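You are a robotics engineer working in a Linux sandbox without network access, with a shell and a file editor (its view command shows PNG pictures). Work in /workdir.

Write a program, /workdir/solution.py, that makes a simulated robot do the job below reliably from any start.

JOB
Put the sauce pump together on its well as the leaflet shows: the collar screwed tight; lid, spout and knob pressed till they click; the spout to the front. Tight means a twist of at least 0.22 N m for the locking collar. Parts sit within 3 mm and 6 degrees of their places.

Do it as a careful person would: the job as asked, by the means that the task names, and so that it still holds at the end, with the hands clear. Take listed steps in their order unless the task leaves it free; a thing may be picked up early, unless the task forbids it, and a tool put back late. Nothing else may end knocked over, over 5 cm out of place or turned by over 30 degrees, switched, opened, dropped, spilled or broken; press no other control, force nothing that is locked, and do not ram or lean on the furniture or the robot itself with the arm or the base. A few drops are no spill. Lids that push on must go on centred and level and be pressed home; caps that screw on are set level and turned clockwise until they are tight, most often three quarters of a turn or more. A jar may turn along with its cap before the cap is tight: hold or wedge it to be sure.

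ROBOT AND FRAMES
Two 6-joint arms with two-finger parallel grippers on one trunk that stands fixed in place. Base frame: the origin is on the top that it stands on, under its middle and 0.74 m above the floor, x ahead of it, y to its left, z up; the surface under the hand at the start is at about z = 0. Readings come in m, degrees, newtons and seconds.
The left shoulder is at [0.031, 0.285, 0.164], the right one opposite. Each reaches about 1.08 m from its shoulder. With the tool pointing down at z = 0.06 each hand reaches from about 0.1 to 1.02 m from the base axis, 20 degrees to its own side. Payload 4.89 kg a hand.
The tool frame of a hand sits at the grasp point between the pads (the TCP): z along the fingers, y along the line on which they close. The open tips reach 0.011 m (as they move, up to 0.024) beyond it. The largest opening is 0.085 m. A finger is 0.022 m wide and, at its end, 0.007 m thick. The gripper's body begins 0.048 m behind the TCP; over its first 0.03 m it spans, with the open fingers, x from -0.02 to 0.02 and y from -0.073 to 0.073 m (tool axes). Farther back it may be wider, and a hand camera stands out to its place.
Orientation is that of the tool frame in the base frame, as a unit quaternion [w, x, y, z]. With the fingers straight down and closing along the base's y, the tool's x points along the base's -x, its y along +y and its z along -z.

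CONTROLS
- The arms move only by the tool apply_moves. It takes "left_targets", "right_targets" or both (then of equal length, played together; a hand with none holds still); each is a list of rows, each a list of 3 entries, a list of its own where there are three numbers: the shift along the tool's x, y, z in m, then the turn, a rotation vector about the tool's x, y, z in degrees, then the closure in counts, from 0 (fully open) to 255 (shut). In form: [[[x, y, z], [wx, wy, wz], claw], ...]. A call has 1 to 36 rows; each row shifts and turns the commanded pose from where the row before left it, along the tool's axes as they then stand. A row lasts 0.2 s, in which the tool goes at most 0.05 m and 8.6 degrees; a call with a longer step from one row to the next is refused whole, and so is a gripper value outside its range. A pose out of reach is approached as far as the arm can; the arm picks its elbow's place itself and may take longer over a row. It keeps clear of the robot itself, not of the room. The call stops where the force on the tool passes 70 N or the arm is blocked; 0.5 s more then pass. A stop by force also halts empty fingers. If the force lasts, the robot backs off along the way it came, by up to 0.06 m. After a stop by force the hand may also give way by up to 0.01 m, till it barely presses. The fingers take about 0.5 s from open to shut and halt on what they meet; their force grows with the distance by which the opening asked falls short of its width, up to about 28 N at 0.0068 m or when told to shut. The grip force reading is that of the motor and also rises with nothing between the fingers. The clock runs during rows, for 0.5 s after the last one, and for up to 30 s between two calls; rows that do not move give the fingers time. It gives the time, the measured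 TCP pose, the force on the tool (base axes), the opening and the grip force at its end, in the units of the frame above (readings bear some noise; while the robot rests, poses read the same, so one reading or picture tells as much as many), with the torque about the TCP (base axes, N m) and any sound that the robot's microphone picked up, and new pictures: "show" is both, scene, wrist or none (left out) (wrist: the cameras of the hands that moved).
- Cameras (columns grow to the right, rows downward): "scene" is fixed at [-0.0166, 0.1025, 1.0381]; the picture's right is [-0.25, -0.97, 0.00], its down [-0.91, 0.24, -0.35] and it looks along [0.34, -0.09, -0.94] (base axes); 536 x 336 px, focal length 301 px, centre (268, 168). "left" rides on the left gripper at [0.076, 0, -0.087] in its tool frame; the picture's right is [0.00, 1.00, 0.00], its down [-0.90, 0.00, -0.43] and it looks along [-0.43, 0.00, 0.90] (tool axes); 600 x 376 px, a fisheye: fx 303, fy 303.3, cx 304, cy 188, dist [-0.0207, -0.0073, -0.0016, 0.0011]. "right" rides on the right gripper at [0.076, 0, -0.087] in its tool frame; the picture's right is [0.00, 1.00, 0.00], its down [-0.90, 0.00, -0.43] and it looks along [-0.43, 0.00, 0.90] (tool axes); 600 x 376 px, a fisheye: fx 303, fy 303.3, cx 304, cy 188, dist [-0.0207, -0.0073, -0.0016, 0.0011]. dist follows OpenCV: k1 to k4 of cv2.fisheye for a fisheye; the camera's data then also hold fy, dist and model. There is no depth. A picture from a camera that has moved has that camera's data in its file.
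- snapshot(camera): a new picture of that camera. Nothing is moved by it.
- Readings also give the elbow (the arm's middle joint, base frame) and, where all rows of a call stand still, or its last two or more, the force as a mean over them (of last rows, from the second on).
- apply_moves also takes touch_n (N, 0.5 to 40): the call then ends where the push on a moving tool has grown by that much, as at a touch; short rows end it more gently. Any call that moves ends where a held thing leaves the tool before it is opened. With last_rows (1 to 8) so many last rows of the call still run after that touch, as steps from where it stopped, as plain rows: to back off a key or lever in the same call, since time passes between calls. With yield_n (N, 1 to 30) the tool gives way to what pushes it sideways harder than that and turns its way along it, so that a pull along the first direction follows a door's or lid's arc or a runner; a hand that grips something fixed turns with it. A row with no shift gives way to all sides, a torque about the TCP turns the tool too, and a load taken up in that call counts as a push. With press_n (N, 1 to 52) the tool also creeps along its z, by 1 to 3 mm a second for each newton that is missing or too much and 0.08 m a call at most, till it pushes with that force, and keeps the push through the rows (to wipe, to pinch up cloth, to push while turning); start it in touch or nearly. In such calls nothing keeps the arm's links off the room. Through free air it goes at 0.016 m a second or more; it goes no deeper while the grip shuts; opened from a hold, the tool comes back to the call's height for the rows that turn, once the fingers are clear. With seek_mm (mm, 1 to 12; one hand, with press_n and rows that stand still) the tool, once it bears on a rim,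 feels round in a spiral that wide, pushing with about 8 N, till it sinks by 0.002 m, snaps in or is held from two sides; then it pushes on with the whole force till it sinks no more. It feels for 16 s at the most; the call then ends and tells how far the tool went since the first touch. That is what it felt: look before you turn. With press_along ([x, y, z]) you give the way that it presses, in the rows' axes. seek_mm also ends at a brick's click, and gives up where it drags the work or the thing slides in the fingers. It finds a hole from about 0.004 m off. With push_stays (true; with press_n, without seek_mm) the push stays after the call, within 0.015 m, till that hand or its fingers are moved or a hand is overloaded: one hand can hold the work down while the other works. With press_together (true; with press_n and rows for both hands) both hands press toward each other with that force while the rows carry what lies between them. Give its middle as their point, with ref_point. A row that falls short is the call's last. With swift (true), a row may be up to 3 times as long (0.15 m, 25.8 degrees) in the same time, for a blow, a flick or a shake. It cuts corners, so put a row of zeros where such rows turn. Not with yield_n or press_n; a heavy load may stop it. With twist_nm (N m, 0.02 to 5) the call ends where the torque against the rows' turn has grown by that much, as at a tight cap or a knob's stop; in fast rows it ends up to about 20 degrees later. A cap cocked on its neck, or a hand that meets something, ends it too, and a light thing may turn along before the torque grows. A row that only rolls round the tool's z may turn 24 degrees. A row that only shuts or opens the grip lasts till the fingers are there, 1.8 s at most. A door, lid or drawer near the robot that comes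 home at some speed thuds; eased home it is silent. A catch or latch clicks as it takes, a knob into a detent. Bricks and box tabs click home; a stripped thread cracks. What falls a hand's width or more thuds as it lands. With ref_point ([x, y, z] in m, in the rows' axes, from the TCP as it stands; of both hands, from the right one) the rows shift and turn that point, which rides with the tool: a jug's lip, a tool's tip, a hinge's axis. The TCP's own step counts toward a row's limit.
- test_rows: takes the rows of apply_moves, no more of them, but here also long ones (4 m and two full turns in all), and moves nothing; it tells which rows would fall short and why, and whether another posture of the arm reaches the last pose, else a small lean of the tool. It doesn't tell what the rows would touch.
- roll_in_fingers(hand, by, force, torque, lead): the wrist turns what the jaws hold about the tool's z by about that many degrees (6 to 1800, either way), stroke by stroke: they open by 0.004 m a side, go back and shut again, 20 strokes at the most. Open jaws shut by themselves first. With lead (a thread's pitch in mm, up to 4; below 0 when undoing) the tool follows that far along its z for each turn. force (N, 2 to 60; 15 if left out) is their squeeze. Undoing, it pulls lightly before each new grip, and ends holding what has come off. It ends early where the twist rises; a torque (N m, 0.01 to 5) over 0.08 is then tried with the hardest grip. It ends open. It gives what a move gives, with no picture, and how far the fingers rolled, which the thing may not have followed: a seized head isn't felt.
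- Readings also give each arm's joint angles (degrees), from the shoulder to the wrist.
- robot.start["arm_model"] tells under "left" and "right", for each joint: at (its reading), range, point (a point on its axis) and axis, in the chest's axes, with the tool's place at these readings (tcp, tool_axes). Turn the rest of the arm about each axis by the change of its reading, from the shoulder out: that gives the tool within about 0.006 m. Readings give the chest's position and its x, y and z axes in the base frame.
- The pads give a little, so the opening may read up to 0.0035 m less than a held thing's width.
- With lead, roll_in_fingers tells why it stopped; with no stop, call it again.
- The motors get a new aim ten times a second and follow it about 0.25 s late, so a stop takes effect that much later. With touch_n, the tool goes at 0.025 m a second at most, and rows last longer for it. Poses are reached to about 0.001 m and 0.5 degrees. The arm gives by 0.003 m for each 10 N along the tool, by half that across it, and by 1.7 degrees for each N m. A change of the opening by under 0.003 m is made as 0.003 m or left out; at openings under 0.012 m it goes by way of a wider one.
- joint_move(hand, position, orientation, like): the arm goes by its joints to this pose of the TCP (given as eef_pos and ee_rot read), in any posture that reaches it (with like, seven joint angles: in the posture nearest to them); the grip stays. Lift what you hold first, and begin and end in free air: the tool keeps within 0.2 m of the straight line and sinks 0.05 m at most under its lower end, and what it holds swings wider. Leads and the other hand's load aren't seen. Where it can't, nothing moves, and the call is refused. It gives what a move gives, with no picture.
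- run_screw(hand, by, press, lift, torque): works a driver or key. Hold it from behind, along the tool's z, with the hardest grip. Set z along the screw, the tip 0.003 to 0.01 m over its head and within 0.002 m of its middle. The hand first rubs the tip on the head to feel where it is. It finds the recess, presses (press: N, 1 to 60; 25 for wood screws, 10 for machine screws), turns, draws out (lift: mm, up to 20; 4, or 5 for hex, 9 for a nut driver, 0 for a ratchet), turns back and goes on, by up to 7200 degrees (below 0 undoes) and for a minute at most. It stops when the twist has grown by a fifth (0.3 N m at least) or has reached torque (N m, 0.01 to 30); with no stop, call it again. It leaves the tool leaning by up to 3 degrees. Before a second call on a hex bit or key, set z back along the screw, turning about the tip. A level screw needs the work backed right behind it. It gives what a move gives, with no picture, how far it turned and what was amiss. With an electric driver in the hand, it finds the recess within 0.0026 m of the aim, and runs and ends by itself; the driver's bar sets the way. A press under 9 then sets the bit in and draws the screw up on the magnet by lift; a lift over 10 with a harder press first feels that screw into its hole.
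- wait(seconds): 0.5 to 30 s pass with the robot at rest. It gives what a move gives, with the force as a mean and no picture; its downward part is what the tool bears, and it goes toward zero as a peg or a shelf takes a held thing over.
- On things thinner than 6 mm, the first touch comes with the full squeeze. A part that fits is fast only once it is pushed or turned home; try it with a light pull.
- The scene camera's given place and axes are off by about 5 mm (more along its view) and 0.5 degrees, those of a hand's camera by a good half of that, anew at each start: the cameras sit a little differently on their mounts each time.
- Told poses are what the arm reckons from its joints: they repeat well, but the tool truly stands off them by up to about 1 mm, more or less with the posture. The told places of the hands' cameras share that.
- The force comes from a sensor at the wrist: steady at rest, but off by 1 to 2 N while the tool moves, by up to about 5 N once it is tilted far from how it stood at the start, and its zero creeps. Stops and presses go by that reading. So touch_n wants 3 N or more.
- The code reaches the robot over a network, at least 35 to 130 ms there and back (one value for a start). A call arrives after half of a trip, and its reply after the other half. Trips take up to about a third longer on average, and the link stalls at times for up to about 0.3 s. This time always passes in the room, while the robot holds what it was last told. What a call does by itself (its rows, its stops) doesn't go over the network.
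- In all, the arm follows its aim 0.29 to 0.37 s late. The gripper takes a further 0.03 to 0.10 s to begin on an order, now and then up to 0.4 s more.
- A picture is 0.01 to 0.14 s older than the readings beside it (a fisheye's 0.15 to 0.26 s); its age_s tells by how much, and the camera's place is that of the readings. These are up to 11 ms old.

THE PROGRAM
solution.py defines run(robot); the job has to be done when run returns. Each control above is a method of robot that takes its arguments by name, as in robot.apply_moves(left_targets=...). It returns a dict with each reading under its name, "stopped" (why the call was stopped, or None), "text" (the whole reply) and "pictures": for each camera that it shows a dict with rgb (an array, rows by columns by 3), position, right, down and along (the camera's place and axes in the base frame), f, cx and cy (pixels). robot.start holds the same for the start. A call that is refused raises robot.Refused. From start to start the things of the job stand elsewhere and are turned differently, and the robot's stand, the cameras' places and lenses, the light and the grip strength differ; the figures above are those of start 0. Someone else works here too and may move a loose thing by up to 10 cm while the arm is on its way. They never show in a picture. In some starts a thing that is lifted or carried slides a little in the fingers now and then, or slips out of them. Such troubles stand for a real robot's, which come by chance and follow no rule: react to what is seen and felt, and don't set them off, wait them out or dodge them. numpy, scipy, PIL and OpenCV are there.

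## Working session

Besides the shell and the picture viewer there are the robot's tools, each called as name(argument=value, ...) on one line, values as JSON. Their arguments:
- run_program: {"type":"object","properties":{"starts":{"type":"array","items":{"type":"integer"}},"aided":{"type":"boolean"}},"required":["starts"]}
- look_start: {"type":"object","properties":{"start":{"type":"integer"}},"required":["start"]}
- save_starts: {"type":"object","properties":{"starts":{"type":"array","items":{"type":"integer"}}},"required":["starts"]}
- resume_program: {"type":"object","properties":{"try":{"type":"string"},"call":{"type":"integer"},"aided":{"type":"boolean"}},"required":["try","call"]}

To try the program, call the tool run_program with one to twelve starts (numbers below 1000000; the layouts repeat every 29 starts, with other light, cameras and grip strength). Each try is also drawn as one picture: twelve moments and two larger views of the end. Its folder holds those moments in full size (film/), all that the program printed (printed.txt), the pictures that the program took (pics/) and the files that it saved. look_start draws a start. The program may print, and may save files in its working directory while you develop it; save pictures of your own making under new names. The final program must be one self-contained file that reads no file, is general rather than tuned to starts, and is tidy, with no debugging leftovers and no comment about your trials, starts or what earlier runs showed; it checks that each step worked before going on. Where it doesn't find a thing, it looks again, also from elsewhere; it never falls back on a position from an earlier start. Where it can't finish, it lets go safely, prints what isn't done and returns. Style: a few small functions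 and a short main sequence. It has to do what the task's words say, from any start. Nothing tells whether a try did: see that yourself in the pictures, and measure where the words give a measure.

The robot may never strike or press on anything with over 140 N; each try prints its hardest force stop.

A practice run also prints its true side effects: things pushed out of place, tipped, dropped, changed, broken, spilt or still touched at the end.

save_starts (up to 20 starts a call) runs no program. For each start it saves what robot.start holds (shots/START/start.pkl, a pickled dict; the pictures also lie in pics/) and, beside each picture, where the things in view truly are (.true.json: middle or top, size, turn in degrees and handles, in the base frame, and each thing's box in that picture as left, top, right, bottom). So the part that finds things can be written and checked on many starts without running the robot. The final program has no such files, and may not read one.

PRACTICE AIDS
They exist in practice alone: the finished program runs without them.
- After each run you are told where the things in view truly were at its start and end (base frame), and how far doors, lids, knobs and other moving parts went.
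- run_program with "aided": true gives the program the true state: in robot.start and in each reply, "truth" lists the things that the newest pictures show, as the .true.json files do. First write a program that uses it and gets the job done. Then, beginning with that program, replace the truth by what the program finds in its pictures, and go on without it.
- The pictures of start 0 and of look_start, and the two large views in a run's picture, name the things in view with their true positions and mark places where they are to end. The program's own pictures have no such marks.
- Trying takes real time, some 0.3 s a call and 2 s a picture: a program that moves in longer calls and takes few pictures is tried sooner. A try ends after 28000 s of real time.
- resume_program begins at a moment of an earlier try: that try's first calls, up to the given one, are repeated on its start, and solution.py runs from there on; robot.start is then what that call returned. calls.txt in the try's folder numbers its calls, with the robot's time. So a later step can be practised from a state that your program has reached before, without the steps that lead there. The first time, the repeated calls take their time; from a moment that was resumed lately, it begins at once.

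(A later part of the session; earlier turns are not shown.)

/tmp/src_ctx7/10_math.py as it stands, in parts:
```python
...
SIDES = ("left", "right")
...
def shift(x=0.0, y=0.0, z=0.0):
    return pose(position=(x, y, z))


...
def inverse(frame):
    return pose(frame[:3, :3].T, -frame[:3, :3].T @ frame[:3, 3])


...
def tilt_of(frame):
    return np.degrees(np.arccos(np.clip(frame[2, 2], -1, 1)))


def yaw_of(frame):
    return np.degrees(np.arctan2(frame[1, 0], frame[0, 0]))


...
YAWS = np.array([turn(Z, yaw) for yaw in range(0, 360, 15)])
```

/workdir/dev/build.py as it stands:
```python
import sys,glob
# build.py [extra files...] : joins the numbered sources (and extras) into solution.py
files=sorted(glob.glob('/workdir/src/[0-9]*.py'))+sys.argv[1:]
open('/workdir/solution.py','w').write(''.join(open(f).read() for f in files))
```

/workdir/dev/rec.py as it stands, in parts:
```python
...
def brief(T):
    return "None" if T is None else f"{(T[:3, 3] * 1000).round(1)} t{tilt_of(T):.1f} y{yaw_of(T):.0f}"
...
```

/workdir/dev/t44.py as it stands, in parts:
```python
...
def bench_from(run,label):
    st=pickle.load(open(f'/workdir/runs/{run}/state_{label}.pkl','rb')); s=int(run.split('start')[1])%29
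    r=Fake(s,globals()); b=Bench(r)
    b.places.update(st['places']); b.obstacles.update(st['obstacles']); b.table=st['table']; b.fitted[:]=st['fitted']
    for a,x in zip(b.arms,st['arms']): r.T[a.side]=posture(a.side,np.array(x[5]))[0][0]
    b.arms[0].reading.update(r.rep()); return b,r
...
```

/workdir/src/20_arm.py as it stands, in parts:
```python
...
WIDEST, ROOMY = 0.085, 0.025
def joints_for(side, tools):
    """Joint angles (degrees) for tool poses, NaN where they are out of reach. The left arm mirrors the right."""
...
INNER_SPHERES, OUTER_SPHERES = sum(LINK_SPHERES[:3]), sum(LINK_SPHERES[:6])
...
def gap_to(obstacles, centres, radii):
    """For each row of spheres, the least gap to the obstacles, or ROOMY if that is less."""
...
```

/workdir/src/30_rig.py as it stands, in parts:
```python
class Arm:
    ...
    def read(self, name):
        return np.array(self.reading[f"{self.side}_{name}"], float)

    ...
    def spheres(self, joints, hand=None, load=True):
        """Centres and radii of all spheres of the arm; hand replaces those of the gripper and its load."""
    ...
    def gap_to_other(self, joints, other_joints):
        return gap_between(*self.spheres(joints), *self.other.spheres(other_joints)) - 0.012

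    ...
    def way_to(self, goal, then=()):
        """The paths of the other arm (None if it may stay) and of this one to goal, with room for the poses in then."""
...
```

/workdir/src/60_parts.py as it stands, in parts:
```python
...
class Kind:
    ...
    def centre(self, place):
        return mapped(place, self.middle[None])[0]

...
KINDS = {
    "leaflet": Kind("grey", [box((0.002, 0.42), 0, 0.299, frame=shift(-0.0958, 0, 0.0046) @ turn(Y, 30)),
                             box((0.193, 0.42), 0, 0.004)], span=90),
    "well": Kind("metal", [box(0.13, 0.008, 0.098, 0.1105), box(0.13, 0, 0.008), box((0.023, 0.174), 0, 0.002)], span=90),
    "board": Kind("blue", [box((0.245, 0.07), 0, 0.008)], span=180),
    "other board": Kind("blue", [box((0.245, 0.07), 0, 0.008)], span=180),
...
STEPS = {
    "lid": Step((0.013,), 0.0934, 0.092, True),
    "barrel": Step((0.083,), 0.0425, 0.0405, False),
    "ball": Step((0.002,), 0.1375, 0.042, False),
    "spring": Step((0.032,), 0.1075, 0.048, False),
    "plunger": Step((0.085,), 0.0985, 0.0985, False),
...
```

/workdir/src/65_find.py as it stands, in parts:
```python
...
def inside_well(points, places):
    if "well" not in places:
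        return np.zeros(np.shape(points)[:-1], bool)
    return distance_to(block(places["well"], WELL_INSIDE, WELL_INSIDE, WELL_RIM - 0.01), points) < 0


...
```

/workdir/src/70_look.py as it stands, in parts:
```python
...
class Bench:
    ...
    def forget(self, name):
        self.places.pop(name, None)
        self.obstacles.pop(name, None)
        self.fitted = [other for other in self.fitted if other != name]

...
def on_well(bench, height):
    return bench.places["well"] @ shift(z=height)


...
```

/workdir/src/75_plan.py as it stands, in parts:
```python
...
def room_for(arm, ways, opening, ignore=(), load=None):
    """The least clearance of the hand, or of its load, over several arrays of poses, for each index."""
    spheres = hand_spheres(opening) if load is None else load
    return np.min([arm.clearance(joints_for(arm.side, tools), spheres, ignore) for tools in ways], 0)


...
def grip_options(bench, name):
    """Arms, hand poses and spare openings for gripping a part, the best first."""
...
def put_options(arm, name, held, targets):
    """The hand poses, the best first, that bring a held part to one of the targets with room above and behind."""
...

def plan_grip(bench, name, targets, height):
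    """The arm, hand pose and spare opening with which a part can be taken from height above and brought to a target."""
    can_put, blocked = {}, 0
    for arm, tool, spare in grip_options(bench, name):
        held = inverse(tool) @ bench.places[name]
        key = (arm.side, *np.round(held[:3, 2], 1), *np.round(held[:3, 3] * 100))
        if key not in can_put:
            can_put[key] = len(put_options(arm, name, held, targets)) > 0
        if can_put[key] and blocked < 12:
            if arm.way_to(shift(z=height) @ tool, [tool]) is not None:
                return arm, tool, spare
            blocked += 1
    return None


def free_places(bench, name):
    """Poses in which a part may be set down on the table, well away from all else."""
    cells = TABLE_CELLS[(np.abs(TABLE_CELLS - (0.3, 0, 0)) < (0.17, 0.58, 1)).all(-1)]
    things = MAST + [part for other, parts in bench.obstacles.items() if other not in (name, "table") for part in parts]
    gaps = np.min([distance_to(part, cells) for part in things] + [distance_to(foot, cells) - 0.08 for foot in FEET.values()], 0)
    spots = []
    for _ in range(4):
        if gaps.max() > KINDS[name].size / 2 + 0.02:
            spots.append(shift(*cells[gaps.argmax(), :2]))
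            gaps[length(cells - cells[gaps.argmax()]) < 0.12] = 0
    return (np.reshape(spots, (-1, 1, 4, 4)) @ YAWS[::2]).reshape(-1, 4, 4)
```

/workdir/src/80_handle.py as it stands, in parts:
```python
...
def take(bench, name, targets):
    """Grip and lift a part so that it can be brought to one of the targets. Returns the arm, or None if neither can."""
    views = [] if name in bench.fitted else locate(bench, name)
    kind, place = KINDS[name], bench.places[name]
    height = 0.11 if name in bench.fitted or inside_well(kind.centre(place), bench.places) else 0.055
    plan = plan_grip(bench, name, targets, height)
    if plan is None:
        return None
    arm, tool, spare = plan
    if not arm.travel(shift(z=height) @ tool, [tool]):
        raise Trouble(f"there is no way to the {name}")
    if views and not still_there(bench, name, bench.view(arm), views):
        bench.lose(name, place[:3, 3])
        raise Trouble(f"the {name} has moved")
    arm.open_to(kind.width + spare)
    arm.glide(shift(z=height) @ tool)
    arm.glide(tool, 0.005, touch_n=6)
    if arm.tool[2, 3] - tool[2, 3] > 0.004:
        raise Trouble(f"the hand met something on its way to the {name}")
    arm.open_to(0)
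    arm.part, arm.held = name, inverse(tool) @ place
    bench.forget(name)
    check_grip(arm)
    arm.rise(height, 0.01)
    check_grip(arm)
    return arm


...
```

```bash
cd /workdir; cat dev/t44.py; echo ------; cat dev/rec.py; echo ------; cat dev/t64.py; echo -----; cat dev/sum.py; ls runs | tail -70 | tr '\n' ' '
```

```text
exec(open('/workdir/dev/off.py').read())
from fake import Fake
def bench_from(run,label):
    st=pickle.load(open(f'/workdir/runs/{run}/state_{label}.pkl','rb')); s=int(run.split('start')[1])%29
    r=Fake(s,globals()); b=Bench(r)
    b.places.update(st['places']); b.obstacles.update(st['obstacles']); b.table=st['table']; b.fitted[:]=st['fitted']
    for a,x in zip(b.arms,st['arms']): r.T[a.side]=posture(a.side,np.array(x[5]))[0][0]
    b.arms[0].reading.update(r.rep()); return b,r
if __name__=='__main__':
    b,r=bench_from(sys.argv[1],sys.argv[2])
    for a in b.arms:
        print(a.side,a.joints)
        J=np.array([[s,0,60,60,90,0] for s in range(-130,61,5)],float)
        c,rad=a.spheres(J); known=[p for n,ps in b.obstacles.items() for p in ps]
        print(dict(zip(J[:,0].astype(int).tolist(),(1000*gap_to(known,c[:,4:INNER_SPHERES],rad[4:INNER_SPHERES])).round().astype(int).tolist())))
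    a=b.arms[1]
    import cProfile,pstats
    goal=a.joints.copy(); goal[0]=float(sys.argv[3])
    cProfile.run('t=time.time(); print(a.route(a.joints,goal,a.other.joints,tries=30) is None, time.time()-t)','/tmp/prof'); pstats.Stats('/tmp/prof').sort_stats('cumtime').print_stats(12)
------


import pickle, time
np.set_printoptions(precision=4, suppress=True, linewidth=160)
REC = {"n": 0, "tag": "survey", "truth": None, "t0": time.time(), "calls": 0}
_log = open("log.txt", "w")
def note(*a):
    print(f"{time.time() - REC['t0']:5.0f}", *a, file=_log, flush=True)
def brief(T):
    return "None" if T is None else f"{(T[:3, 3] * 1000).round(1)} t{tilt_of(T):.1f} y{yaw_of(T):.0f}"
def true_of(name):
    for o in REC["truth"] or []:
        if o["name"].split()[-1].replace("head", "spout") == name:
            return f"TRUE {(np.array(o['centre']) * 1000).round()} t{o['tilt']} y{o['yaw']} foot {o['foot_top_z'][0]}"
    return ""
_call = Arm.call
def call(self, control, **k):
    r = _call(self, control, **k)
    if r.get("truth"): REC["truth"] = r["truth"]
    REC["calls"] += 1
    if control != "snapshot":
        extra = [l for l in r['text'].split('\n') if not l.split(":")[0].strip().startswith(("left", "right", "time", "chest", "head pan")) and l.strip()]
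        note(f"  #{REC['calls']}", self.side[0], {a[:5]: (len(b) if a.endswith("targets") else np.round(b, 2).tolist()) for a, b in k.items()}, 'c', self.claw, 'tcp', (self.tool[:3, 3] * 1000).round(1), 'F', self.read('force').round(1),
             'Tz', self.read('torque').round(2)[2], 'o', round(self.opening * 1000, 1), 'q6', self.joints[5], '|', ' / '.join(extra)[:250])
    return r
Arm.call = call
_view = Bench.view
def view(self, arm, picture=None):
    REC["truth"] = None if picture is None else arm.reading.get("truth")
    v = _view(self, arm, picture)
    REC["n"] += 1
    d = dict(v.picture)
    d.update(hand=arm.side, truth=REC["truth"], tag=REC["tag"], mount=arm.mount, offset=arm.offset, places=dict(self.places), table=self.table, fitted=list(self.fitted), calls=REC["calls"],
             holds={a.side: (a.part, a.held) for a in self.arms}, state={k: x for k, x in arm.reading.items() if k.startswith(SIDES) and k not in SIDES or k == "time"})
    d["rgb"] = cv2.imencode(".png", d["rgb"])[1]
    v.name = f"v{REC['n']:03d}_{REC['tag']}"; v.truth = REC["truth"]
    pickle.dump(d, open(v.name + ".pkl", "wb")); note("  view", v.name, arm.side)
    return v
Bench.view = view
def wrap(fname, after=None, tag=None):
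    inner = globals()[fname]
    def outer(*a, **k):
        old = REC["tag"]
        if tag: REC["tag"] = tag(*a); note(">", fname, REC["tag"])
        try:
            r = inner(*a, **k)
        except Trouble as t:
            if not getattr(t, "told", 0): t.told = 1; note("TROUBLE", fname, t); print(f"T#{REC['calls']}", t)
            raise
        finally:
            REC["tag"] = old
        if after: after(r, *a, **k)
        return r
    globals()[fname] = outer
def save_state(bench, label):
    pickle.dump(dict(places=bench.places, obstacles=bench.obstacles, table=bench.table, fitted=bench.fitted, calls=REC["calls"], arms=[(a.mount, a.offset, a.claw, a.part, a.held, a.joints) for a in bench.arms]), open(f"state_{label}.pkl", "wb"))
    import resource; note("STATE", label, "call", REC["calls"], "MB", resource.getrusage(0).ru_maxrss // 1024)
def centre_text(name, T): return "None" if T is None else f"{(KINDS[name].centre(T) * 1000).round(1)} t{tilt_of(T):.1f} y{yaw_of(T):.0f}"
wrap("find_all", lambda r, b, v: note("found", len(v), {k: round(float(x), 2) for k, x in r.items()}))
wrap("search", lambda r, name, views, *a, **k: REC["tag"] != "survey" and note("search", name, len(views), round(float(r[1]), 2), centre_text(name, r[0]), true_of(name)))
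wrap("best_fit", lambda r, shape, g, views, *a, **k: REC["tag"] != "survey" and note("best_fit", len(views), brief(g[0]), "->", brief(r[0]), round(r[1], 2), [true_of(n) for n in KINDS if KINDS[n].shape is shape]))
wrap("survey", lambda r, b, robot: (save_state(b, "survey"), note([(a.mount[:3, 3], a.offset[:3, 3]) for a in b.arms], brief(b.places["well"]))))
wrap("plan_grip", lambda r, b, name, *a: note("plan", name, r and (r[0].side, "hand tilt", round(180 - tilt_of(r[1])), "held", brief(inverse(r[1]) @ b.places[name]), r[2])))
wrap("still_there", lambda r, b, name, *a: note("still_there", r, true_of(name)))
wrap("locate", tag=lambda b, name: "see_" + name)
wrap("measure_held", tag=lambda b, arm, *a: "held_" + arm.part)
wrap("inspect", tag=lambda b, name: "on_" + name)
wrap("lower", lambda r, arm, tool: note("lower", r, round((arm.tool[2, 3] - tool[2, 3]) * 1000, 1)))
wrap("fit_part", lambda r, b, name: save_state(b, name), tag=lambda b, name: name)
wrap("move_aside", tag=lambda b, name: "aside_" + name)
wrap("screw_collar", lambda r, b: save_state(b, "screwed"), tag=lambda b: "screw")
wrap("press_with_tips", lambda r, b: print("tips"), tag=lambda b: "tips")
wrap("true_up", tag=lambda b: "true")
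wrap("aim_spout", tag=lambda b: "aim")
wrap("free_hands")
_clr = Arm.clearance
def clearance(self, *a, **k):
    if time.time() - REC["t0"] > REC.get("limit", 3800): note("WATCHDOG"); raise RuntimeError("watchdog")
    return _clr(self, *a, **k)
Arm.clearance = clearance
wrap("drag_inward", tag=lambda b, name: "drag_" + name)
wrap("check_ball", tag=lambda b: "peek_ball")
------
exec(open('/workdir/dev/t44.py').read().split("if __name__")[0])
b,r=bench_from('035_start20','survey')
T=pickle.load(open('/workdir/tmp/l20.pkl','rb')); b.note('spout',T)
for k,p in b.places.items(): print(k,KINDS[k].centre(p),round(yaw_of(p)))
t=time.time()
for i,(arm,tool,spare) in enumerate(grip_options(b,'spout')):
    print(arm.side,tool[:3,3],tool[:3,2],tool[:3,1],spare,grip_room(arm,'spout',T,tool[None],spare))
    if i>5: break
print(time.time()-t)
k=KINDS['spout']; tools=T@grips('spout'); tools=tools[(tools[:,2,2]<0.01)&(bite(k,T,tools)>0.003)]
for arm in b.arms:
    room=grip_room(arm,'spout',T,tools,0.008); i=room.argmax(); print(arm.side,room[i],tools[i][:3,2]); print(wriggle(arm,'spout',T,tools[i],0.008))
# end grips
for arm in b.arms:
  for lean in (10,20,30,40,50):
    for flip in (0,180):
        tool=shift(0.3255,0.1656,0.004)@turn(Z,6)@turn(X,lean)@DOWN@turn(Z,90+flip)@shift(z=-tip_reach(0.043))
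        print(arm.side,lean,flip,[room_for(arm,[(shift(0,-dy,dz)@tool)[None]],0.058,('spout',))[0].round(4) for dy,dz in((0,0),(0,0.06),(0.05,0.002),(0.1,0.03))])
-----
import sys,glob,re
for d in sorted(glob.glob(f'/workdir/runs/{sys.argv[1]}_*'),key=lambda d:int(d.split('start')[1])):
    L=open(d+'/log.txt').read().split('\n'); n='0'; out=[]
    for l in L:
        m=re.match(r'\s*\d+\s+#(\d+)',l)
        if m:
            n=m.group(1)
            if 'seek_' in l: out.append(f'seek#{n}')
            if 'thud' in l: out.append(f'thud#{n}')
            if 'crack' in l: out.append(f'CRACK#{n}')
            if 'stopped' in l and 'as much as was asked' not in l and 'torque grew' not in l and 'seek_' not in l: out.append(f'STOP#{n}:'+l.split('|')[1][:90])
        elif 'TROUBLE' in l: out.append(f'T#{n}:'+l.split(None,3)[3])
        elif 'STATE' in l: out.append(l.split()[2][:4]+':'+l.split()[4])
        elif 'press_with_tips' in l: out.append('tips')
    print(d.split('/')[-1],L[-2].split()[0]+'s',' '.join(out))
022_start21 022_start23 022_start25 022_start26 022_start27 023_start20 024_start23 025_start16 025_start20 025_start27 026_start0 027_start0 027_start1 027_start4 028_start0 029_start0 030_start0 031_start0 032_start1 032_start10 032_start11 032_start12 032_start13 032_start2 032_start3 032_start5 032_start6 032_start7 032_start8 032_start9 033_start9 034_start13 035_start10 035_start14 035_start15 035_start16 035_start17 035_start18 035_start2 035_start20 035_start4 036_start2 037_start61 037_start63 037_start72 037_start74 037_start77 037_start79 037_start80 037_start81 038_start74 039_start74 040_start103 040_start60 040_start82 040_start83 040_start84 040_start85 040_start86 040_start87 041_start20 042_start117 042_start118 042_start120 042_start122 042_start123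 042_start124 042_start125 042_start126 043_start20 
```

```bash
cd /workdir; cp -r src /tmp/src_ctx8; python3 - <<'E'
import re
p='src/75_plan.py'; s=open(p).read()
old=s[s.index('def plan_grip('):s.index('def free_places')]
new='''def way_down(arm, name, tool, spare, least):
    """How high above tool, least or more, the wide open hand has room and a free way straight down; 0 if nowhere."""
    heights = np.arange(5, 170, 5) / 1000
    above = np.array([shift(z=height) @ tool for height in heights])
    narrow, wide = (room_for(arm, [above], opening, (name,)) for opening in (KINDS[name].width + spare, WIDEST))
    good = (np.minimum.accumulate(narrow) > -0.0015) & (wide > 0.002) & (heights >= least)
    return heights[good.argmax()] * good.any()


def plan_grip(bench, name, targets, least):
    """The arm, hand pose, spare opening and height of approach with which a part can be taken and brought to a target."""
    can_put, blocked = {}, 0
    for arm, tool, spare in grip_options(bench, name):
        held = inverse(tool) @ bench.places[name]
        key = (arm.side, *np.round(held[:3, 2], 1), *np.round(held[:3, 3] * 100))
        if key not in can_put:
            can_put[key] = len(put_options(arm, name, held, targets)) > 0
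        height = can_put[key] and blocked < 12 and way_down(arm, name, tool, spare, least)
        if height:
            if arm.way_to(shift(z=height) @ tool, [tool]) is not None:
                return arm, tool, spare, height
            blocked += 1
    return None


'''
open(p,'w').write(s.replace(old,new))
p='src/80_handle.py'; s=open(p).read()
s=s.replace('''    height = 0.11 if name in bench.fitted or inside_well(kind.centre(place), bench.places) else 0.055
    plan = plan_grip(bench, name, targets, height)
    if plan is None:
        return None
    arm, tool, spare = plan
''','''    plan = plan_grip(bench, name, targets, 0.11 if name in bench.fitted or inside_well(kind.centre(place), bench.places) else 0.055)
    if plan is None:
        return None
    arm, tool, spare, height = plan
''')
open(p,'w').write(s)
p='dev/rec.py'; s=open(p).read()
s=s.replace('''brief(inverse(r[1]) @ b.places[name]), r[2])))''','''brief(inverse(r[1]) @ b.places[name]), r[2:])))''')
open(p,'w').write(s)
E
cat dev/off.py
cat > dev/t65.py <<'E'
exec(open('/workdir/dev/t44.py').read().split("if __name__")[0])
import glob
_wd=way_down; LOG=[]
def way_down(*a):
    h=_wd(*a); LOG.append(h); return h
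for run in sys.argv[1:]:
    b,r=bench_from(run,'survey'); out=[]
    for name in STEPS:
        if name not in b.places: out.append(name+':none'); continue
        LOG.clear(); t=time.time()
        inw=inside_well(KINDS[name].centre(b.places[name]),b.places)
        targets=free_places(b,name) if inw else on_well(b,STEPS[name].brought)@(YAWS[::6] if name=='lid' else YAWS)
        p=plan_grip(b,name,targets,0.11 if inw else 0.055)
        if p is None or LOG[0]!=0.055 or inw: out.append(f"{name}{'(in)' if inw else ''}:{None if p is None else (round(180-tilt_of(p[1])),float(p[3]))} zeros {sum(h==0 for h in LOG)}/{len(LOG)} {time.time()-t:.0f}s")
        if not inw: b.forget(name)
    print(run,int(run.split('start')[1])%29,out,flush=True)
E
python3 dev/build.py; ls runs/*/state_survey.pkl | cut -d/ -f2 | tr '\n' ' '
```

```text
# offline helpers: exec the sources, load recorded views
import sys,glob,pickle,time,json
sys.path.insert(0,'/workdir/dev')
from mont import load,label
from mont import grid as tile
for _f in sorted(glob.glob('/workdir/src/[0-9]*.py')): exec(compile(open(_f).read(),_f,'exec'))
np.set_printoptions(precision=4, suppress=True, linewidth=170)
def load_views(files,use_mount=False):
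    reading,ob={}, {}
    L,R=(Arm(None,s,reading,ob) for s in SIDES); L.other,R.other=R,L
    A={'left':L,'right':R}; out=[]
    for f in files:
        d=load(f); reading.update(d['state'])
        if use_mount: A[d['hand']].mount=d['mount']; A[d['hand']].offset=d.get('offset',np.eye(4))
        v=View(A[d['hand']],d); v.name=f.split('/')[-1][:-4]; v.state=d['state']; v.d=d; v.tool=A[d['hand']].tool; out.append(v)
    return out
def draw(view,items,centre=None,half=60,sc=4,screens=()):
    im=view.picture['rgb'][:,:,::-1]
    if centre is None: x0,y0,sc=0,0,sc; crop=im
    else:
        c=view.project(np.array(centre)[None])[0]; x0,y0=int(c[0]-half),int(c[1]-half)
        crop=cv2.getRectSubPix(np.ascontiguousarray(im),(2*half,2*half),(x0+half-.5,y0+half-.5))
    out=cv2.resize(crop,None,fx=sc,fy=sc,interpolation=cv2.INTER_CUBIC)
    for shape,T in items:
        for p in Edges(shape,T,view,screens).spots:
            q=(p-(x0,y0)+.5)*sc-.5
            if sc>1.5: cv2.circle(out,(int(q[0]*16),int(q[1]*16)),14,(0,255,0),-1,cv2.LINE_AA,4)
            elif 0<=q[1]<out.shape[0]-1 and 0<=q[0]<out.shape[1]-1: out[int(q[1]+.5),int(q[0]+.5)]=(0,255,0)
    return label(out,view.name)
def save(ims,cols,f='a'): cv2.imwrite(f'/workdir/tmp/{f}.png',tile(ims,cols))
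def start_truth(s):
    T={}
    for k in (s%29,s%29+29):
        for f in glob.glob(f'/workdir/shots/{k}/pics/*.true.json'):
            for o in json.load(open(f))['things']: T[o['name'].split()[-1]]=o
    return T
def run_truth(d):
    """name -> truth of the first picture that lists it"""
    T=dict(start_truth(int(d.split('start')[1]))); T.pop('board',0); B=[]
    for f in sorted(glob.glob(d+'/v*.pkl'))[::-1]:
        for o in load(f).get('truth') or []:
            n=o['name'].split()[-1]
            if n=='board': n='rack' if o['size'][2]>0.0225 or o['centre'][2]>0.0115 else 'board'
            T[n]=o
    T['spout']=T.pop('head'); return T
SURVEYS=sorted(glob.glob('/workdir/runs/02[12]_*')+glob.glob('/workdir/runs/007*'),key=lambda d:int(d.split('start')[1]))
SHAPES={n:k.shape for n,k in KINDS.items()}
def true_middle(T,name):
    if name in BOARDS: return None
    return np.array(T[name]['centre']) if name in T else None
027_start0 027_start1 027_start4 032_start1 032_start10 032_start11 032_start12 032_start13 032_start6 032_start7 032_start8 032_start9 035_start10 035_start14 035_start15 035_start16 035_start17 035_start18 035_start2 035_start20 035_start4 037_start61 037_start63 037_start72 037_start74 037_start77 037_start79 037_start80 037_start81 040_start103 040_start60 040_start82 040_start83 040_start84 040_start85 040_start86 040_start87 042_start117 042_start118 042_start120 042_start122 042_start123 042_start124 042_start125 042_start126 
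```

```bash
cd /workdir; export OMP_NUM_THREADS=1; (timeout 560 python3 dev/t65.py 027_start4 032_start7 036_start2 035_start2 040_start83 032_start11 032_start12 032_start13 035_start15 035_start17 035_start18 037_start61 037_start63 037_start72 2>&1 | tail -20 > tmp/o1.txt &  timeout 560 python3 dev/t65.py 037_start74 037_start77 037_start79 037_start80 037_start81 040_start82 040_start84 040_start85 040_start86 040_start87 042_start117 042_start122 042_start124 042_start125 042_start126 > tmp/o2.txt 2>&1; wait); cat tmp/o1.txt tmp/o2.txt
```

```text
027_start4 4 ['ball(in):(6, 0.11) zeros 0/1 2s']
032_start7 7 ['ball(in):(20, 0.11) zeros 0/1 2s']
Traceback (most recent call last):
  File "/workdir/dev/t65.py", line 7, in <module>
    b,r=bench_from(run,'survey'); out=[]
        ~~~~~~~~~~^^^^^^^^^^^^^^
  File "<string>", line 4, in bench_from
FileNotFoundError: [Errno 2] No such file or directory: '/workdir/runs/036_start2/state_survey.pkl'
037_start74 16 []
037_start77 19 []
037_start79 21 []
037_start80 22 []
037_start81 23 []
040_start82 24 []
040_start84 26 []
040_start85 27 []
040_start86 28 []
040_start87 0 []
042_start117 1 []
042_start122 6 []
042_start124 8 []
042_start125 9 []
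042_start126 10 ['ball:none']
```

```bash
cd /workdir; export OMP_NUM_THREADS=1; (timeout 560 python3 dev/t65.py 035_start2 040_start83 040_start60 042_start120 042_start123 2>&1 | tail -20 > tmp/o1.txt &  timeout 560 python3 dev/t65.py 032_start11 032_start12 032_start13 035_start15 035_start17 035_start18 037_start61 037_start63 037_start72 > tmp/o2.txt 2>&1; wait); cat tmp/o1.txt tmp/o2.txt
```

```text
035_start2 2 ['ball(in):None zeros 0/0 2s']
040_start83 25 ['ring(in):(5, 0.11) zeros 0/1 3s']
040_start60 2 ['ball(in):(26, 0.11) zeros 0/1 2s']
042_start120 4 ['ball(in):(4, 0.11) zeros 0/1 2s']
042_start123 7 ['ball(in):(20, 0.11) zeros 0/1 2s']
032_start11 11 ['spring:None zeros 0/12 3s']
032_start12 12 []
032_start13 13 []
035_start15 15 []
035_start17 17 []
035_start18 18 []
037_start61 3 []
037_start63 5 []
037_start72 14 []
```

```bash
cd /workdir; python3 dev/sum.py 032 | cut -c1-400; cat > dev/t66.py <<'E'
exec(open('/workdir/dev/t44.py').read().split("if __name__")[0])
b,r=bench_from('032_start11','survey')
for k,p in b.places.items(): print(k,KINDS[k].centre(p),round(yaw_of(p)),round(tilt_of(p)))
for n in ('lid','barrel','ball'): b.forget(n)
for a in b.arms:
    print(a.side,a.joints)
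    J=np.array([[s,0,60,60,90,0] for s in range(-130,61,5)],float)
    c,rad=a.spheres(J); known=[p for n,ps in b.obstacles.items() for p in ps]
    print(dict(zip(J[:,0].astype(int).tolist(),(1000*gap_to(known,c[:,4:INNER_SPHERES],rad[4:INNER_SPHERES])).round().astype(int).tolist())))
for i,(arm,tool,spare) in enumerate(grip_options(b,'spring')):
    if i<14 or i%40==0: print(i,arm.side,joints_for(arm.side,tool).round(),round(180-tilt_of(tool)))
E
python3 dev/t66.py
```

```text
032_start1 1993s surv:35 lid:67 barr:94 thud#114 ball:116 T#150:the spring had to be gripped anew spri:185 plun:211 coll:252 scre:283 ring:325 seek#360 spou:374 knob:408
032_start2 229s 
032_start3 195s 
032_start5 224s 
032_start6 1850s surv:33 lid:65 barr:93 ball:116 spri:138 plun:167 STOP#193: stopped in row 6 (right hand): the held thing left the tool; the commanded pose is now th T#193:the collar is not in the right hand coll:239 scre:279 ring:319 spou:369 STOP#380: stopped in row 5 (left hand): the held thing left the tool; the commanded pose is now the T#380:the knob is not in the left hand knob:419
032_start7 2042s surv:34 lid:92 barr:119 thud#139 ball:141 seek#166 spri:170 plun:198 coll:237 scre:282 ring:324 seek#360 spou:376 knob:412
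032_start8 1843s surv:33 lid:62 barr:89 thud#109 ball:111 spri:133 plun:160 coll:200 scre:239 ring:280 spou:331 seek#353 knob:377
032_start9 1812s surv:34 lid:66 barr:93 thud#114 ball:116 T#127:the spring is not in the right hand spri:155 plun:184 coll:224 scre:256 ring:297 spou:349 knob:382
032_start10 1849s surv:34 lid:65 barr:92 T#141:the ball was not found T#180:the ball was not found T#221:the ball was not found T#259:the ball was not found T#311:the ball was not found
032_start11 2096s surv:33 lid:63 barr:91 ball:113 T#144:the spring had to be gripped anew seek#165 spri:169 plun:197 coll:237 STOP#281: stopped in row 5 (right hand): the held thing left the tool; the commanded pose is now th scre:304 ring:344 spou:397 knob:430
032_start12 1664s surv:34 lid:66 barr:94 thud#115 ball:117 spri:141 plun:166 coll:206 scre:237 ring:277 spou:326 knob:360
032_start13 1857s surv:35 lid:67 barr:94 ball:117 spri:141 plun:167 seek#202 coll:210 scre:252 ring:292 spou:342 T#347:the knob has moved knob:384
leaflet [0.5356 0.0589 0.1334] 1 0
well [0.2585 0.0499 0.049 ] 0 0
board [ 0.2038 -0.2102  0.0034] -90 0
other board [0.2052 0.2808 0.0013] -86 0
lid [ 0.3409 -0.3584  0.0166] -28 0
knob [ 0.0847 -0.037   0.0121] -1 0
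ring [0.159  0.0346 0.0083] -1 0
collar [ 0.3693 -0.0471  0.0124] -1 0
barrel [0.4129 0.3166 0.0473] 0 0
spout [ 0.0578 -0.2202  0.0102] 132 90
plunger [0.2009 0.3697 0.0596] 0 0
spring [0.0387 0.2384 0.0248] -1 0
ball [0.3387 0.3417 0.0079] 0 0
left [-31.3 -51.6 125.2  74.6 100.1  86.1]
{-130: 25, -125: 25, -120: 25, -115: 25, -110: 19, -105: 9, -100: -1, -95: -10, -90: -18, -85: -25, -80: -30, -75: -33, -70: -34, -65: -33, -60: -30, -55: -24, -50: -17, -45: -9, -40: 1, -35: 10, -30: 21, -25: 25, -20: 25, -15: 25, -10: 25, -5: 25, 0: 25, 5: 25, 10: 25, 15: 25, 20: 25, 25: 25, 30: 25, 35: 25, 40: 25, 45: 25, 50: 25, 55: 25, 60: 25}
right [-111.7  -41.4  116.7   68.1   90.7   -6.1]
{-130: 25, -125: 25, -120: 25, -115: 25, -110: 25, -105: 25, -100: 25, -95: 25, -90: 25, -85: 25, -80: 25, -75: 25, -70: 25, -65: 25, -60: 25, -55: 25, -50: 25, -45: 25, -40: 25, -35: 25, -30: 25, -25: 25, -20: 25, -15: 25, -10: 25, -5: 25, 0: 25, 5: 25, 10: 25, 15: 25, 20: 25, 25: 25, 30: 25, 35: 25, 40: 25, 45: 25, 50: 25, 55: 25, 60: 25}
0 right [ 80.  32.  93. 125.  90.  -9.] 0
1 right [ 80.  32.  93. 125.  90.   6.] 0
2 right [ 80.  32.  93. 125.  90. -24.] 0
3 right [ 80.  32.  93. 125.  90.  21.] 0
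4 right [ 80.  32.  93. 125.  90. -39.] 0
5 right [ 80.  32.  93. 125.  90.  36.] 0
6 right [ 80.  32.  93. 125.  90. -54.] 0
7 right [ 80.  32.  93. 125.  90.  51.] 0
8 right [ 80.  32.  93. 125.  90. -69.] 0
9 right [ 80.  32.  93. 125.  90.  66.] 0
10 right [ 80.  32.  93. 125.  90. -84.] 0
11 right [ 80.  32.  93. 125.  90.  81.] 0
12 right [ 80.  32.  93. 125.  90. -99.] 0
13 right [ 80.  32.  93. 125.  90.  96.] 0
40 right [ 74.  32.  93. 121.  76.  74.] 15
80 right [ 80.  32.  93. 125.  90.  20.] 0
120 right [  77.   36.   83.  107.   82. -148.] 15
160 right [ 76.  28. 106. 144.  80. -43.] 15
200 right [ 69.  31.  99. 127.  60. -96.] 30
240 left [ 69. -12. 145. 104. 101. -19.] 30
280 right [ 91.  39.  83. 113. 119. 109.] 30
320 right [ 78.  28. 105. 147.  83. -26.] 15
360 left [105.   9. 139.  98. 128. 153.] 60
400 left [118.   3. 150. 115. 140. 137.] 60
440 right [ 80.  32.  93. 125.  90. -39.] 0
480 right [ 85.  36.  85. 115. 103. -63.] 15
520 right [ 75.  31.  97. 127.  75.  90.] 15
560 right [  81.   32.   94.  125.   90. -114.] 0
600 right [ 74.  29. 100. 133.  75. -75.] 15
640 right [ 69.  29. 105. 140.  60. 101.] 30
680 left [ 75. -12. 145. 106. 105. -27.] 30
720 right [ 64.  31. 117. 167.  48. -63.] 45
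760 left [ 47.  -4. 142.  93.  89.   1.] 45
800 left [ 98.  11. 135.  92. 122. 159.] 60
840 right [68. 56. 57. 59. 58. 22.] 60
```

```bash
cd /workdir; cat >> dev/t66.py <<'E'
L,R=b.arms
parks=L.parks(); print(len(parks))
seen=set()
for i,(arm,tool,spare) in enumerate(grip_options(b,'spring')):
    w=joints_for(arm.side,[shift(z=0.055)@tool,tool]); key=(arm.side,*np.round(w[0]/25))
    if key in seen: continue
    seen.add(key)
    g=max(arm.gap_to_other(w,p).min() for p in arm.other.parks())
    t=time.time(); ok=arm.way_to(shift(z=0.055)@tool,[tool]) is not None
    print(i,arm.side,w[0].round(),'best gap',round(g,3),ok,round(time.time()-t,1),len(put_options(arm,'spring',inverse(tool)@b.places['spring'],on_well(b,STEPS['spring'].brought)@YAWS)))
    if len(seen)>60: break
E
python3 dev/t66.py | tail -62; grep -v "  view\|  #" runs/032_start11/log.txt | grep -i spring | cut -c1-200
```

```text
22
0 right [ 80.  28.  90. 118.  90.  -9.] best gap 0.003 False 0.0 22
2 right [ 80.  28.  90. 118.  90. -24.] best gap -0.005 False 0.0 22
3 right [ 80.  28.  90. 118.  90.  21.] best gap -0.02 False 0.0 22
4 right [ 80.  28.  90. 118.  90. -39.] best gap -0.01 False 0.0 22
7 right [ 80.  28.  90. 118.  90.  51.] best gap -0.022 False 0.0 22
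8 right [ 80.  28.  90. 118.  90. -69.] best gap -0.008 False 0.0 22
9 right [ 80.  28.  90. 118.  90.  66.] best gap -0.016 False 0.0 22
12 right [ 80.  28.  90. 118.  90. -99.] best gap -0.004 False 0.0 22
13 right [ 80.  28.  90. 118.  90.  96.] best gap -0.03 False 0.0 22
14 right [  80.   28.   90.  118.   90. -114.] best gap -0.016 False 0.0 22
17 right [ 80.  28.  90. 118.  90. 126.] best gap -0.056 False 0.0 22
18 right [  80.   28.   90.  118.   90. -144.] best gap -0.022 False 0.0 22
19 right [ 80.  28.  90. 118.  90. 141.] best gap -0.052 False 0.0 22
20 left [ 58. -38. 147.  95.  94. 163.] best gap 0.443 True 0.1 22
21 left [ 63. -37. 147.  97.  97. 153.] best gap 0.44 True 0.1 22
23 left [ 70. -38. 148. 101. 102. 130.] best gap 0.46 True 0.1 22
24 left [ 66. -37. 147.  99.  99. -38.] best gap 0.471 True 0.1 23
25 left [ 70. -38. 148. 101. 102. -50.] best gap 0.479 True 0.1 23
26 left [ 63. -37. 147.  97.  97. -27.] best gap 0.468 True 0.1 23
28 left [ 62. -38. 147.  96.  97. 152.] best gap 0.445 True 0.1 22
29 left [ 66. -38. 148.  98. 100. 141.] best gap 0.45 True 0.1 22
30 right [ 76.  23. 102. 136.  80. -42.] best gap 0.02 True 0.3 22
33 right [ 77.  33.  79. 100.  82.  32.] best gap -0.022 False 0.0 22
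34 right [ 74.  25.  97. 126.  76. -75.] best gap 0.02 True 0.2 22
35 right [ 76.  32.  83. 104.  79.  45.] best gap -0.018 False 0.0 22
37 right [ 84.  35.  77.  99.  99. -35.] best gap -0.034 False 0.0 22
39 right [ 74.  26.  94. 120.  75. -90.] best gap 0.019 True 0.5 22
40 right [ 74.  28.  90. 114.  76.  74.] best gap -0.0 False 0.0 22
41 right [ 85.  34.  79. 103. 101. -49.] best gap -0.037 False 0.0 22
42 right [ 74.  26.  94. 120.  75.  90.] best gap -0.011 False 0.0 22
44 right [ 85.  32.  82. 108. 103. -63.] best gap -0.03 False 0.0 22
47 right [ 86.  31.  86. 114. 105. -78.] best gap -0.023 False 0.0 22
48 right [  75.   30.   86.  109.   77. -120.] best gap -0.007 False 0.0 22
49 right [ 75.  24. 100. 132.  77. 121.] best gap -0.023 False 0.0 22
52 right [ 76.  23. 102. 136.  80. 138.] best gap -0.022 False 0.0 22
55 right [ 86.  31.  86. 114. 105. 102.] best gap -0.036 False 0.0 22
56 right [  77.   33.   79.  100.   82. -148.] best gap -0.022 False 0.0 22
57 right [ 85.  32.  82. 108. 103. 117.] best gap -0.045 False 0.0 22
63 left [ 58. -37. 147.  96.  94. 164.] best gap 0.438 True 0.1 22
70 left [ 71. -37. 148. 101. 101. 131.] best gap 0.456 True 0.1 22
113 left [ 55. -24. 141.  88.  93.  -5.] best gap 0.415 True 0.1 23
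146 left [ 85. -25. 144.  99. 113. 133.] best gap 0.454 True 0.1 21
148 left [ 89. -28. 147. 104. 116. 122.] best gap 0.483 True 0.1 21
154 left [ 85. -25. 144.  99. 113. -47.] best gap 0.454 True 0.1 23
156 left [ 89. -28. 147. 104. 116. -58.] best gap 0.483 True 0.1 23
158 right [ 83.  34.  78. 100.  99. 145.] best gap -0.066 False 0.0 22
180 right [ 69.  22. 109. 145.  63. -62.] best gap 0.051 True 0.4 22
185 right [ 69.  24. 103. 133.  60. -80.] best gap 0.045 True 0.4 22
194 right [ 69.  30.  89. 108.  62.  67.] best gap 0.014 True 0.4 22
196 right [ 68.  27.  97. 120.  60.  83.] best gap 0.017 True 0.6 22
198 right [ 68.  27.  97. 120.  60. -97.] best gap 0.029 True 0.7 22
202 right [ 69.  24. 103. 133.  60. 100.] best gap 0.015 True 0.6 22
205 right [  69.   30.   89.  108.   62. -113.] best gap 0.014 True 0.6 22
208 right [ 69.  22. 109. 145.  63. 118.] best gap 0.014 True 0.5 22
212 right [ 90.  38.  74.  96. 116. -56.] best gap -0.062 False 0.0 22
214 right [ 91.  35.  82. 107. 119. -72.] best gap -0.045 False 0.0 22
219 right [ 91.  32.  89. 120. 120. -88.] best gap -0.034 False 0.0 22
221 right [ 91.  32.  89. 120. 120.  92.] best gap -0.015 False 0.0 22
224 right [ 91.  35.  82. 107. 119. 108.] best gap -0.045 False 0.0 22
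226 left [ 55. -25. 142.  87.  93.  -5.] best gap 0.419 True 0.1 23
227 right [ 90.  38.  74.  96. 116. 124.] best gap -0.072 False 0.0 22
  101 found 6 {'leaflet': 0.44, 'well': 0.6, 'board': 0.7, 'other board': 0.69, 'lid': 0.54, 'knob': 0.68, 'ring': 0.6, 'collar': 0.53, 'barrel': 0.53, 'spout': 0.41, 'plunger': 0.54, 'spring': 0.27, 
  468 found 18 {'leaflet': 0.65, 'well': 0.78, 'board': 0.86, 'other board': 0.8, 'lid': 0.74, 'knob': 0.8, 'ring': 0.78, 'collar': 0.7, 'barrel': 0.59, 'spout': 0.55, 'plunger': 0.58, 'spring': 0.48,
  711 > fit_part spring
  711 > locate see_spring
  732 search spring 2 0.55 [ 38.8 239.   24.6] t0.0 y-0 TRUE [ 39. 240.  25.] t0 y132.0 foot 0.0
  739 plan spring None
  739 > move_aside aside_spring
  739 > locate see_spring
  761 search spring 2 0.56 [ 39.  239.4  25. ] t0.0 y-1 TRUE [ 39. 240.  25.] t0 y132.0 foot 0.0
  775 plan spring None
  775 > locate see_spring
  803 search spring 2 0.54 [ 39.3 238.7  23.9] t0.0 y-0 TRUE [ 39. 240.  25.] t0 y132.0 foot 0.0
  807 plan spring ('left', 'hand tilt', 60, 'held', '[39.9  0.  38.3] t120.0 y180', 0.016)
  898 > measure_held held_spring
  933 TROUBLE fit_part the spring had to be gripped anew
  933 > fit_part spring
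  933 > locate see_spring
  953 search spring 2 0.36 [441.2 415.3  11.2] t90.0 y-90 TRUE [441. 416.  12.] t90 y0.0 foot -0.004
  953 plan spring ('left', 'hand tilt', 0, 'held', '[-43.   -0.   15.3] t90.0 y-20', 0.016)
  997 > measure_held held_spring
 1089 STATE spring call 169
```

```bash
cd /workdir; python3 - <<'E'
p='src/75_plan.py'; s=open(p).read()
old=s[s.index('def plan_grip('):s.index('def free_places')]
new='''def plan_grip(bench, name, targets, least):
    """The arm, hand pose, spare opening and height of approach with which a part can be taken and brought to a target.
    Poses much like one to which there was no way are passed over."""
    can_put, blocked = {}, {side: [] for side in SIDES}
    for arm, tool, spare in grip_options(bench, name):
        held, joints = inverse(tool) @ bench.places[name], joints_for(arm.side, tool) / (10, 10, 10, 10, 10, 40)
        if len(blocked[arm.side]) >= 10 or any(np.abs(joints - other).max() < 1 for other in blocked[arm.side]):
            continue
        key = (arm.side, *np.round(held[:3, 2], 1), *np.round(held[:3, 3] * 100))
        if key not in can_put:
            can_put[key] = len(put_options(arm, name, held, targets)) > 0
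        height = can_put[key] and way_down(arm, name, tool, spare, least)
        if height:
            if arm.way_to(shift(z=height) @ tool, [tool]) is not None:
                return arm, tool, spare, height
            blocked[arm.side].append(joints)
    return None


'''
open(p,'w').write(s.replace(old,new))
E
python3 dev/t65.py 032_start11 032_start1 040_start60 040_start83; python3 dev/build.py dev/rec.py
```

```text
032_start11 11 []
032_start1 1 []
040_start60 2 ['ball(in):(26, 0.11) zeros 0/1 2s']
040_start83 25 ['ring(in):(5, 0.11) zeros 0/1 3s']
```

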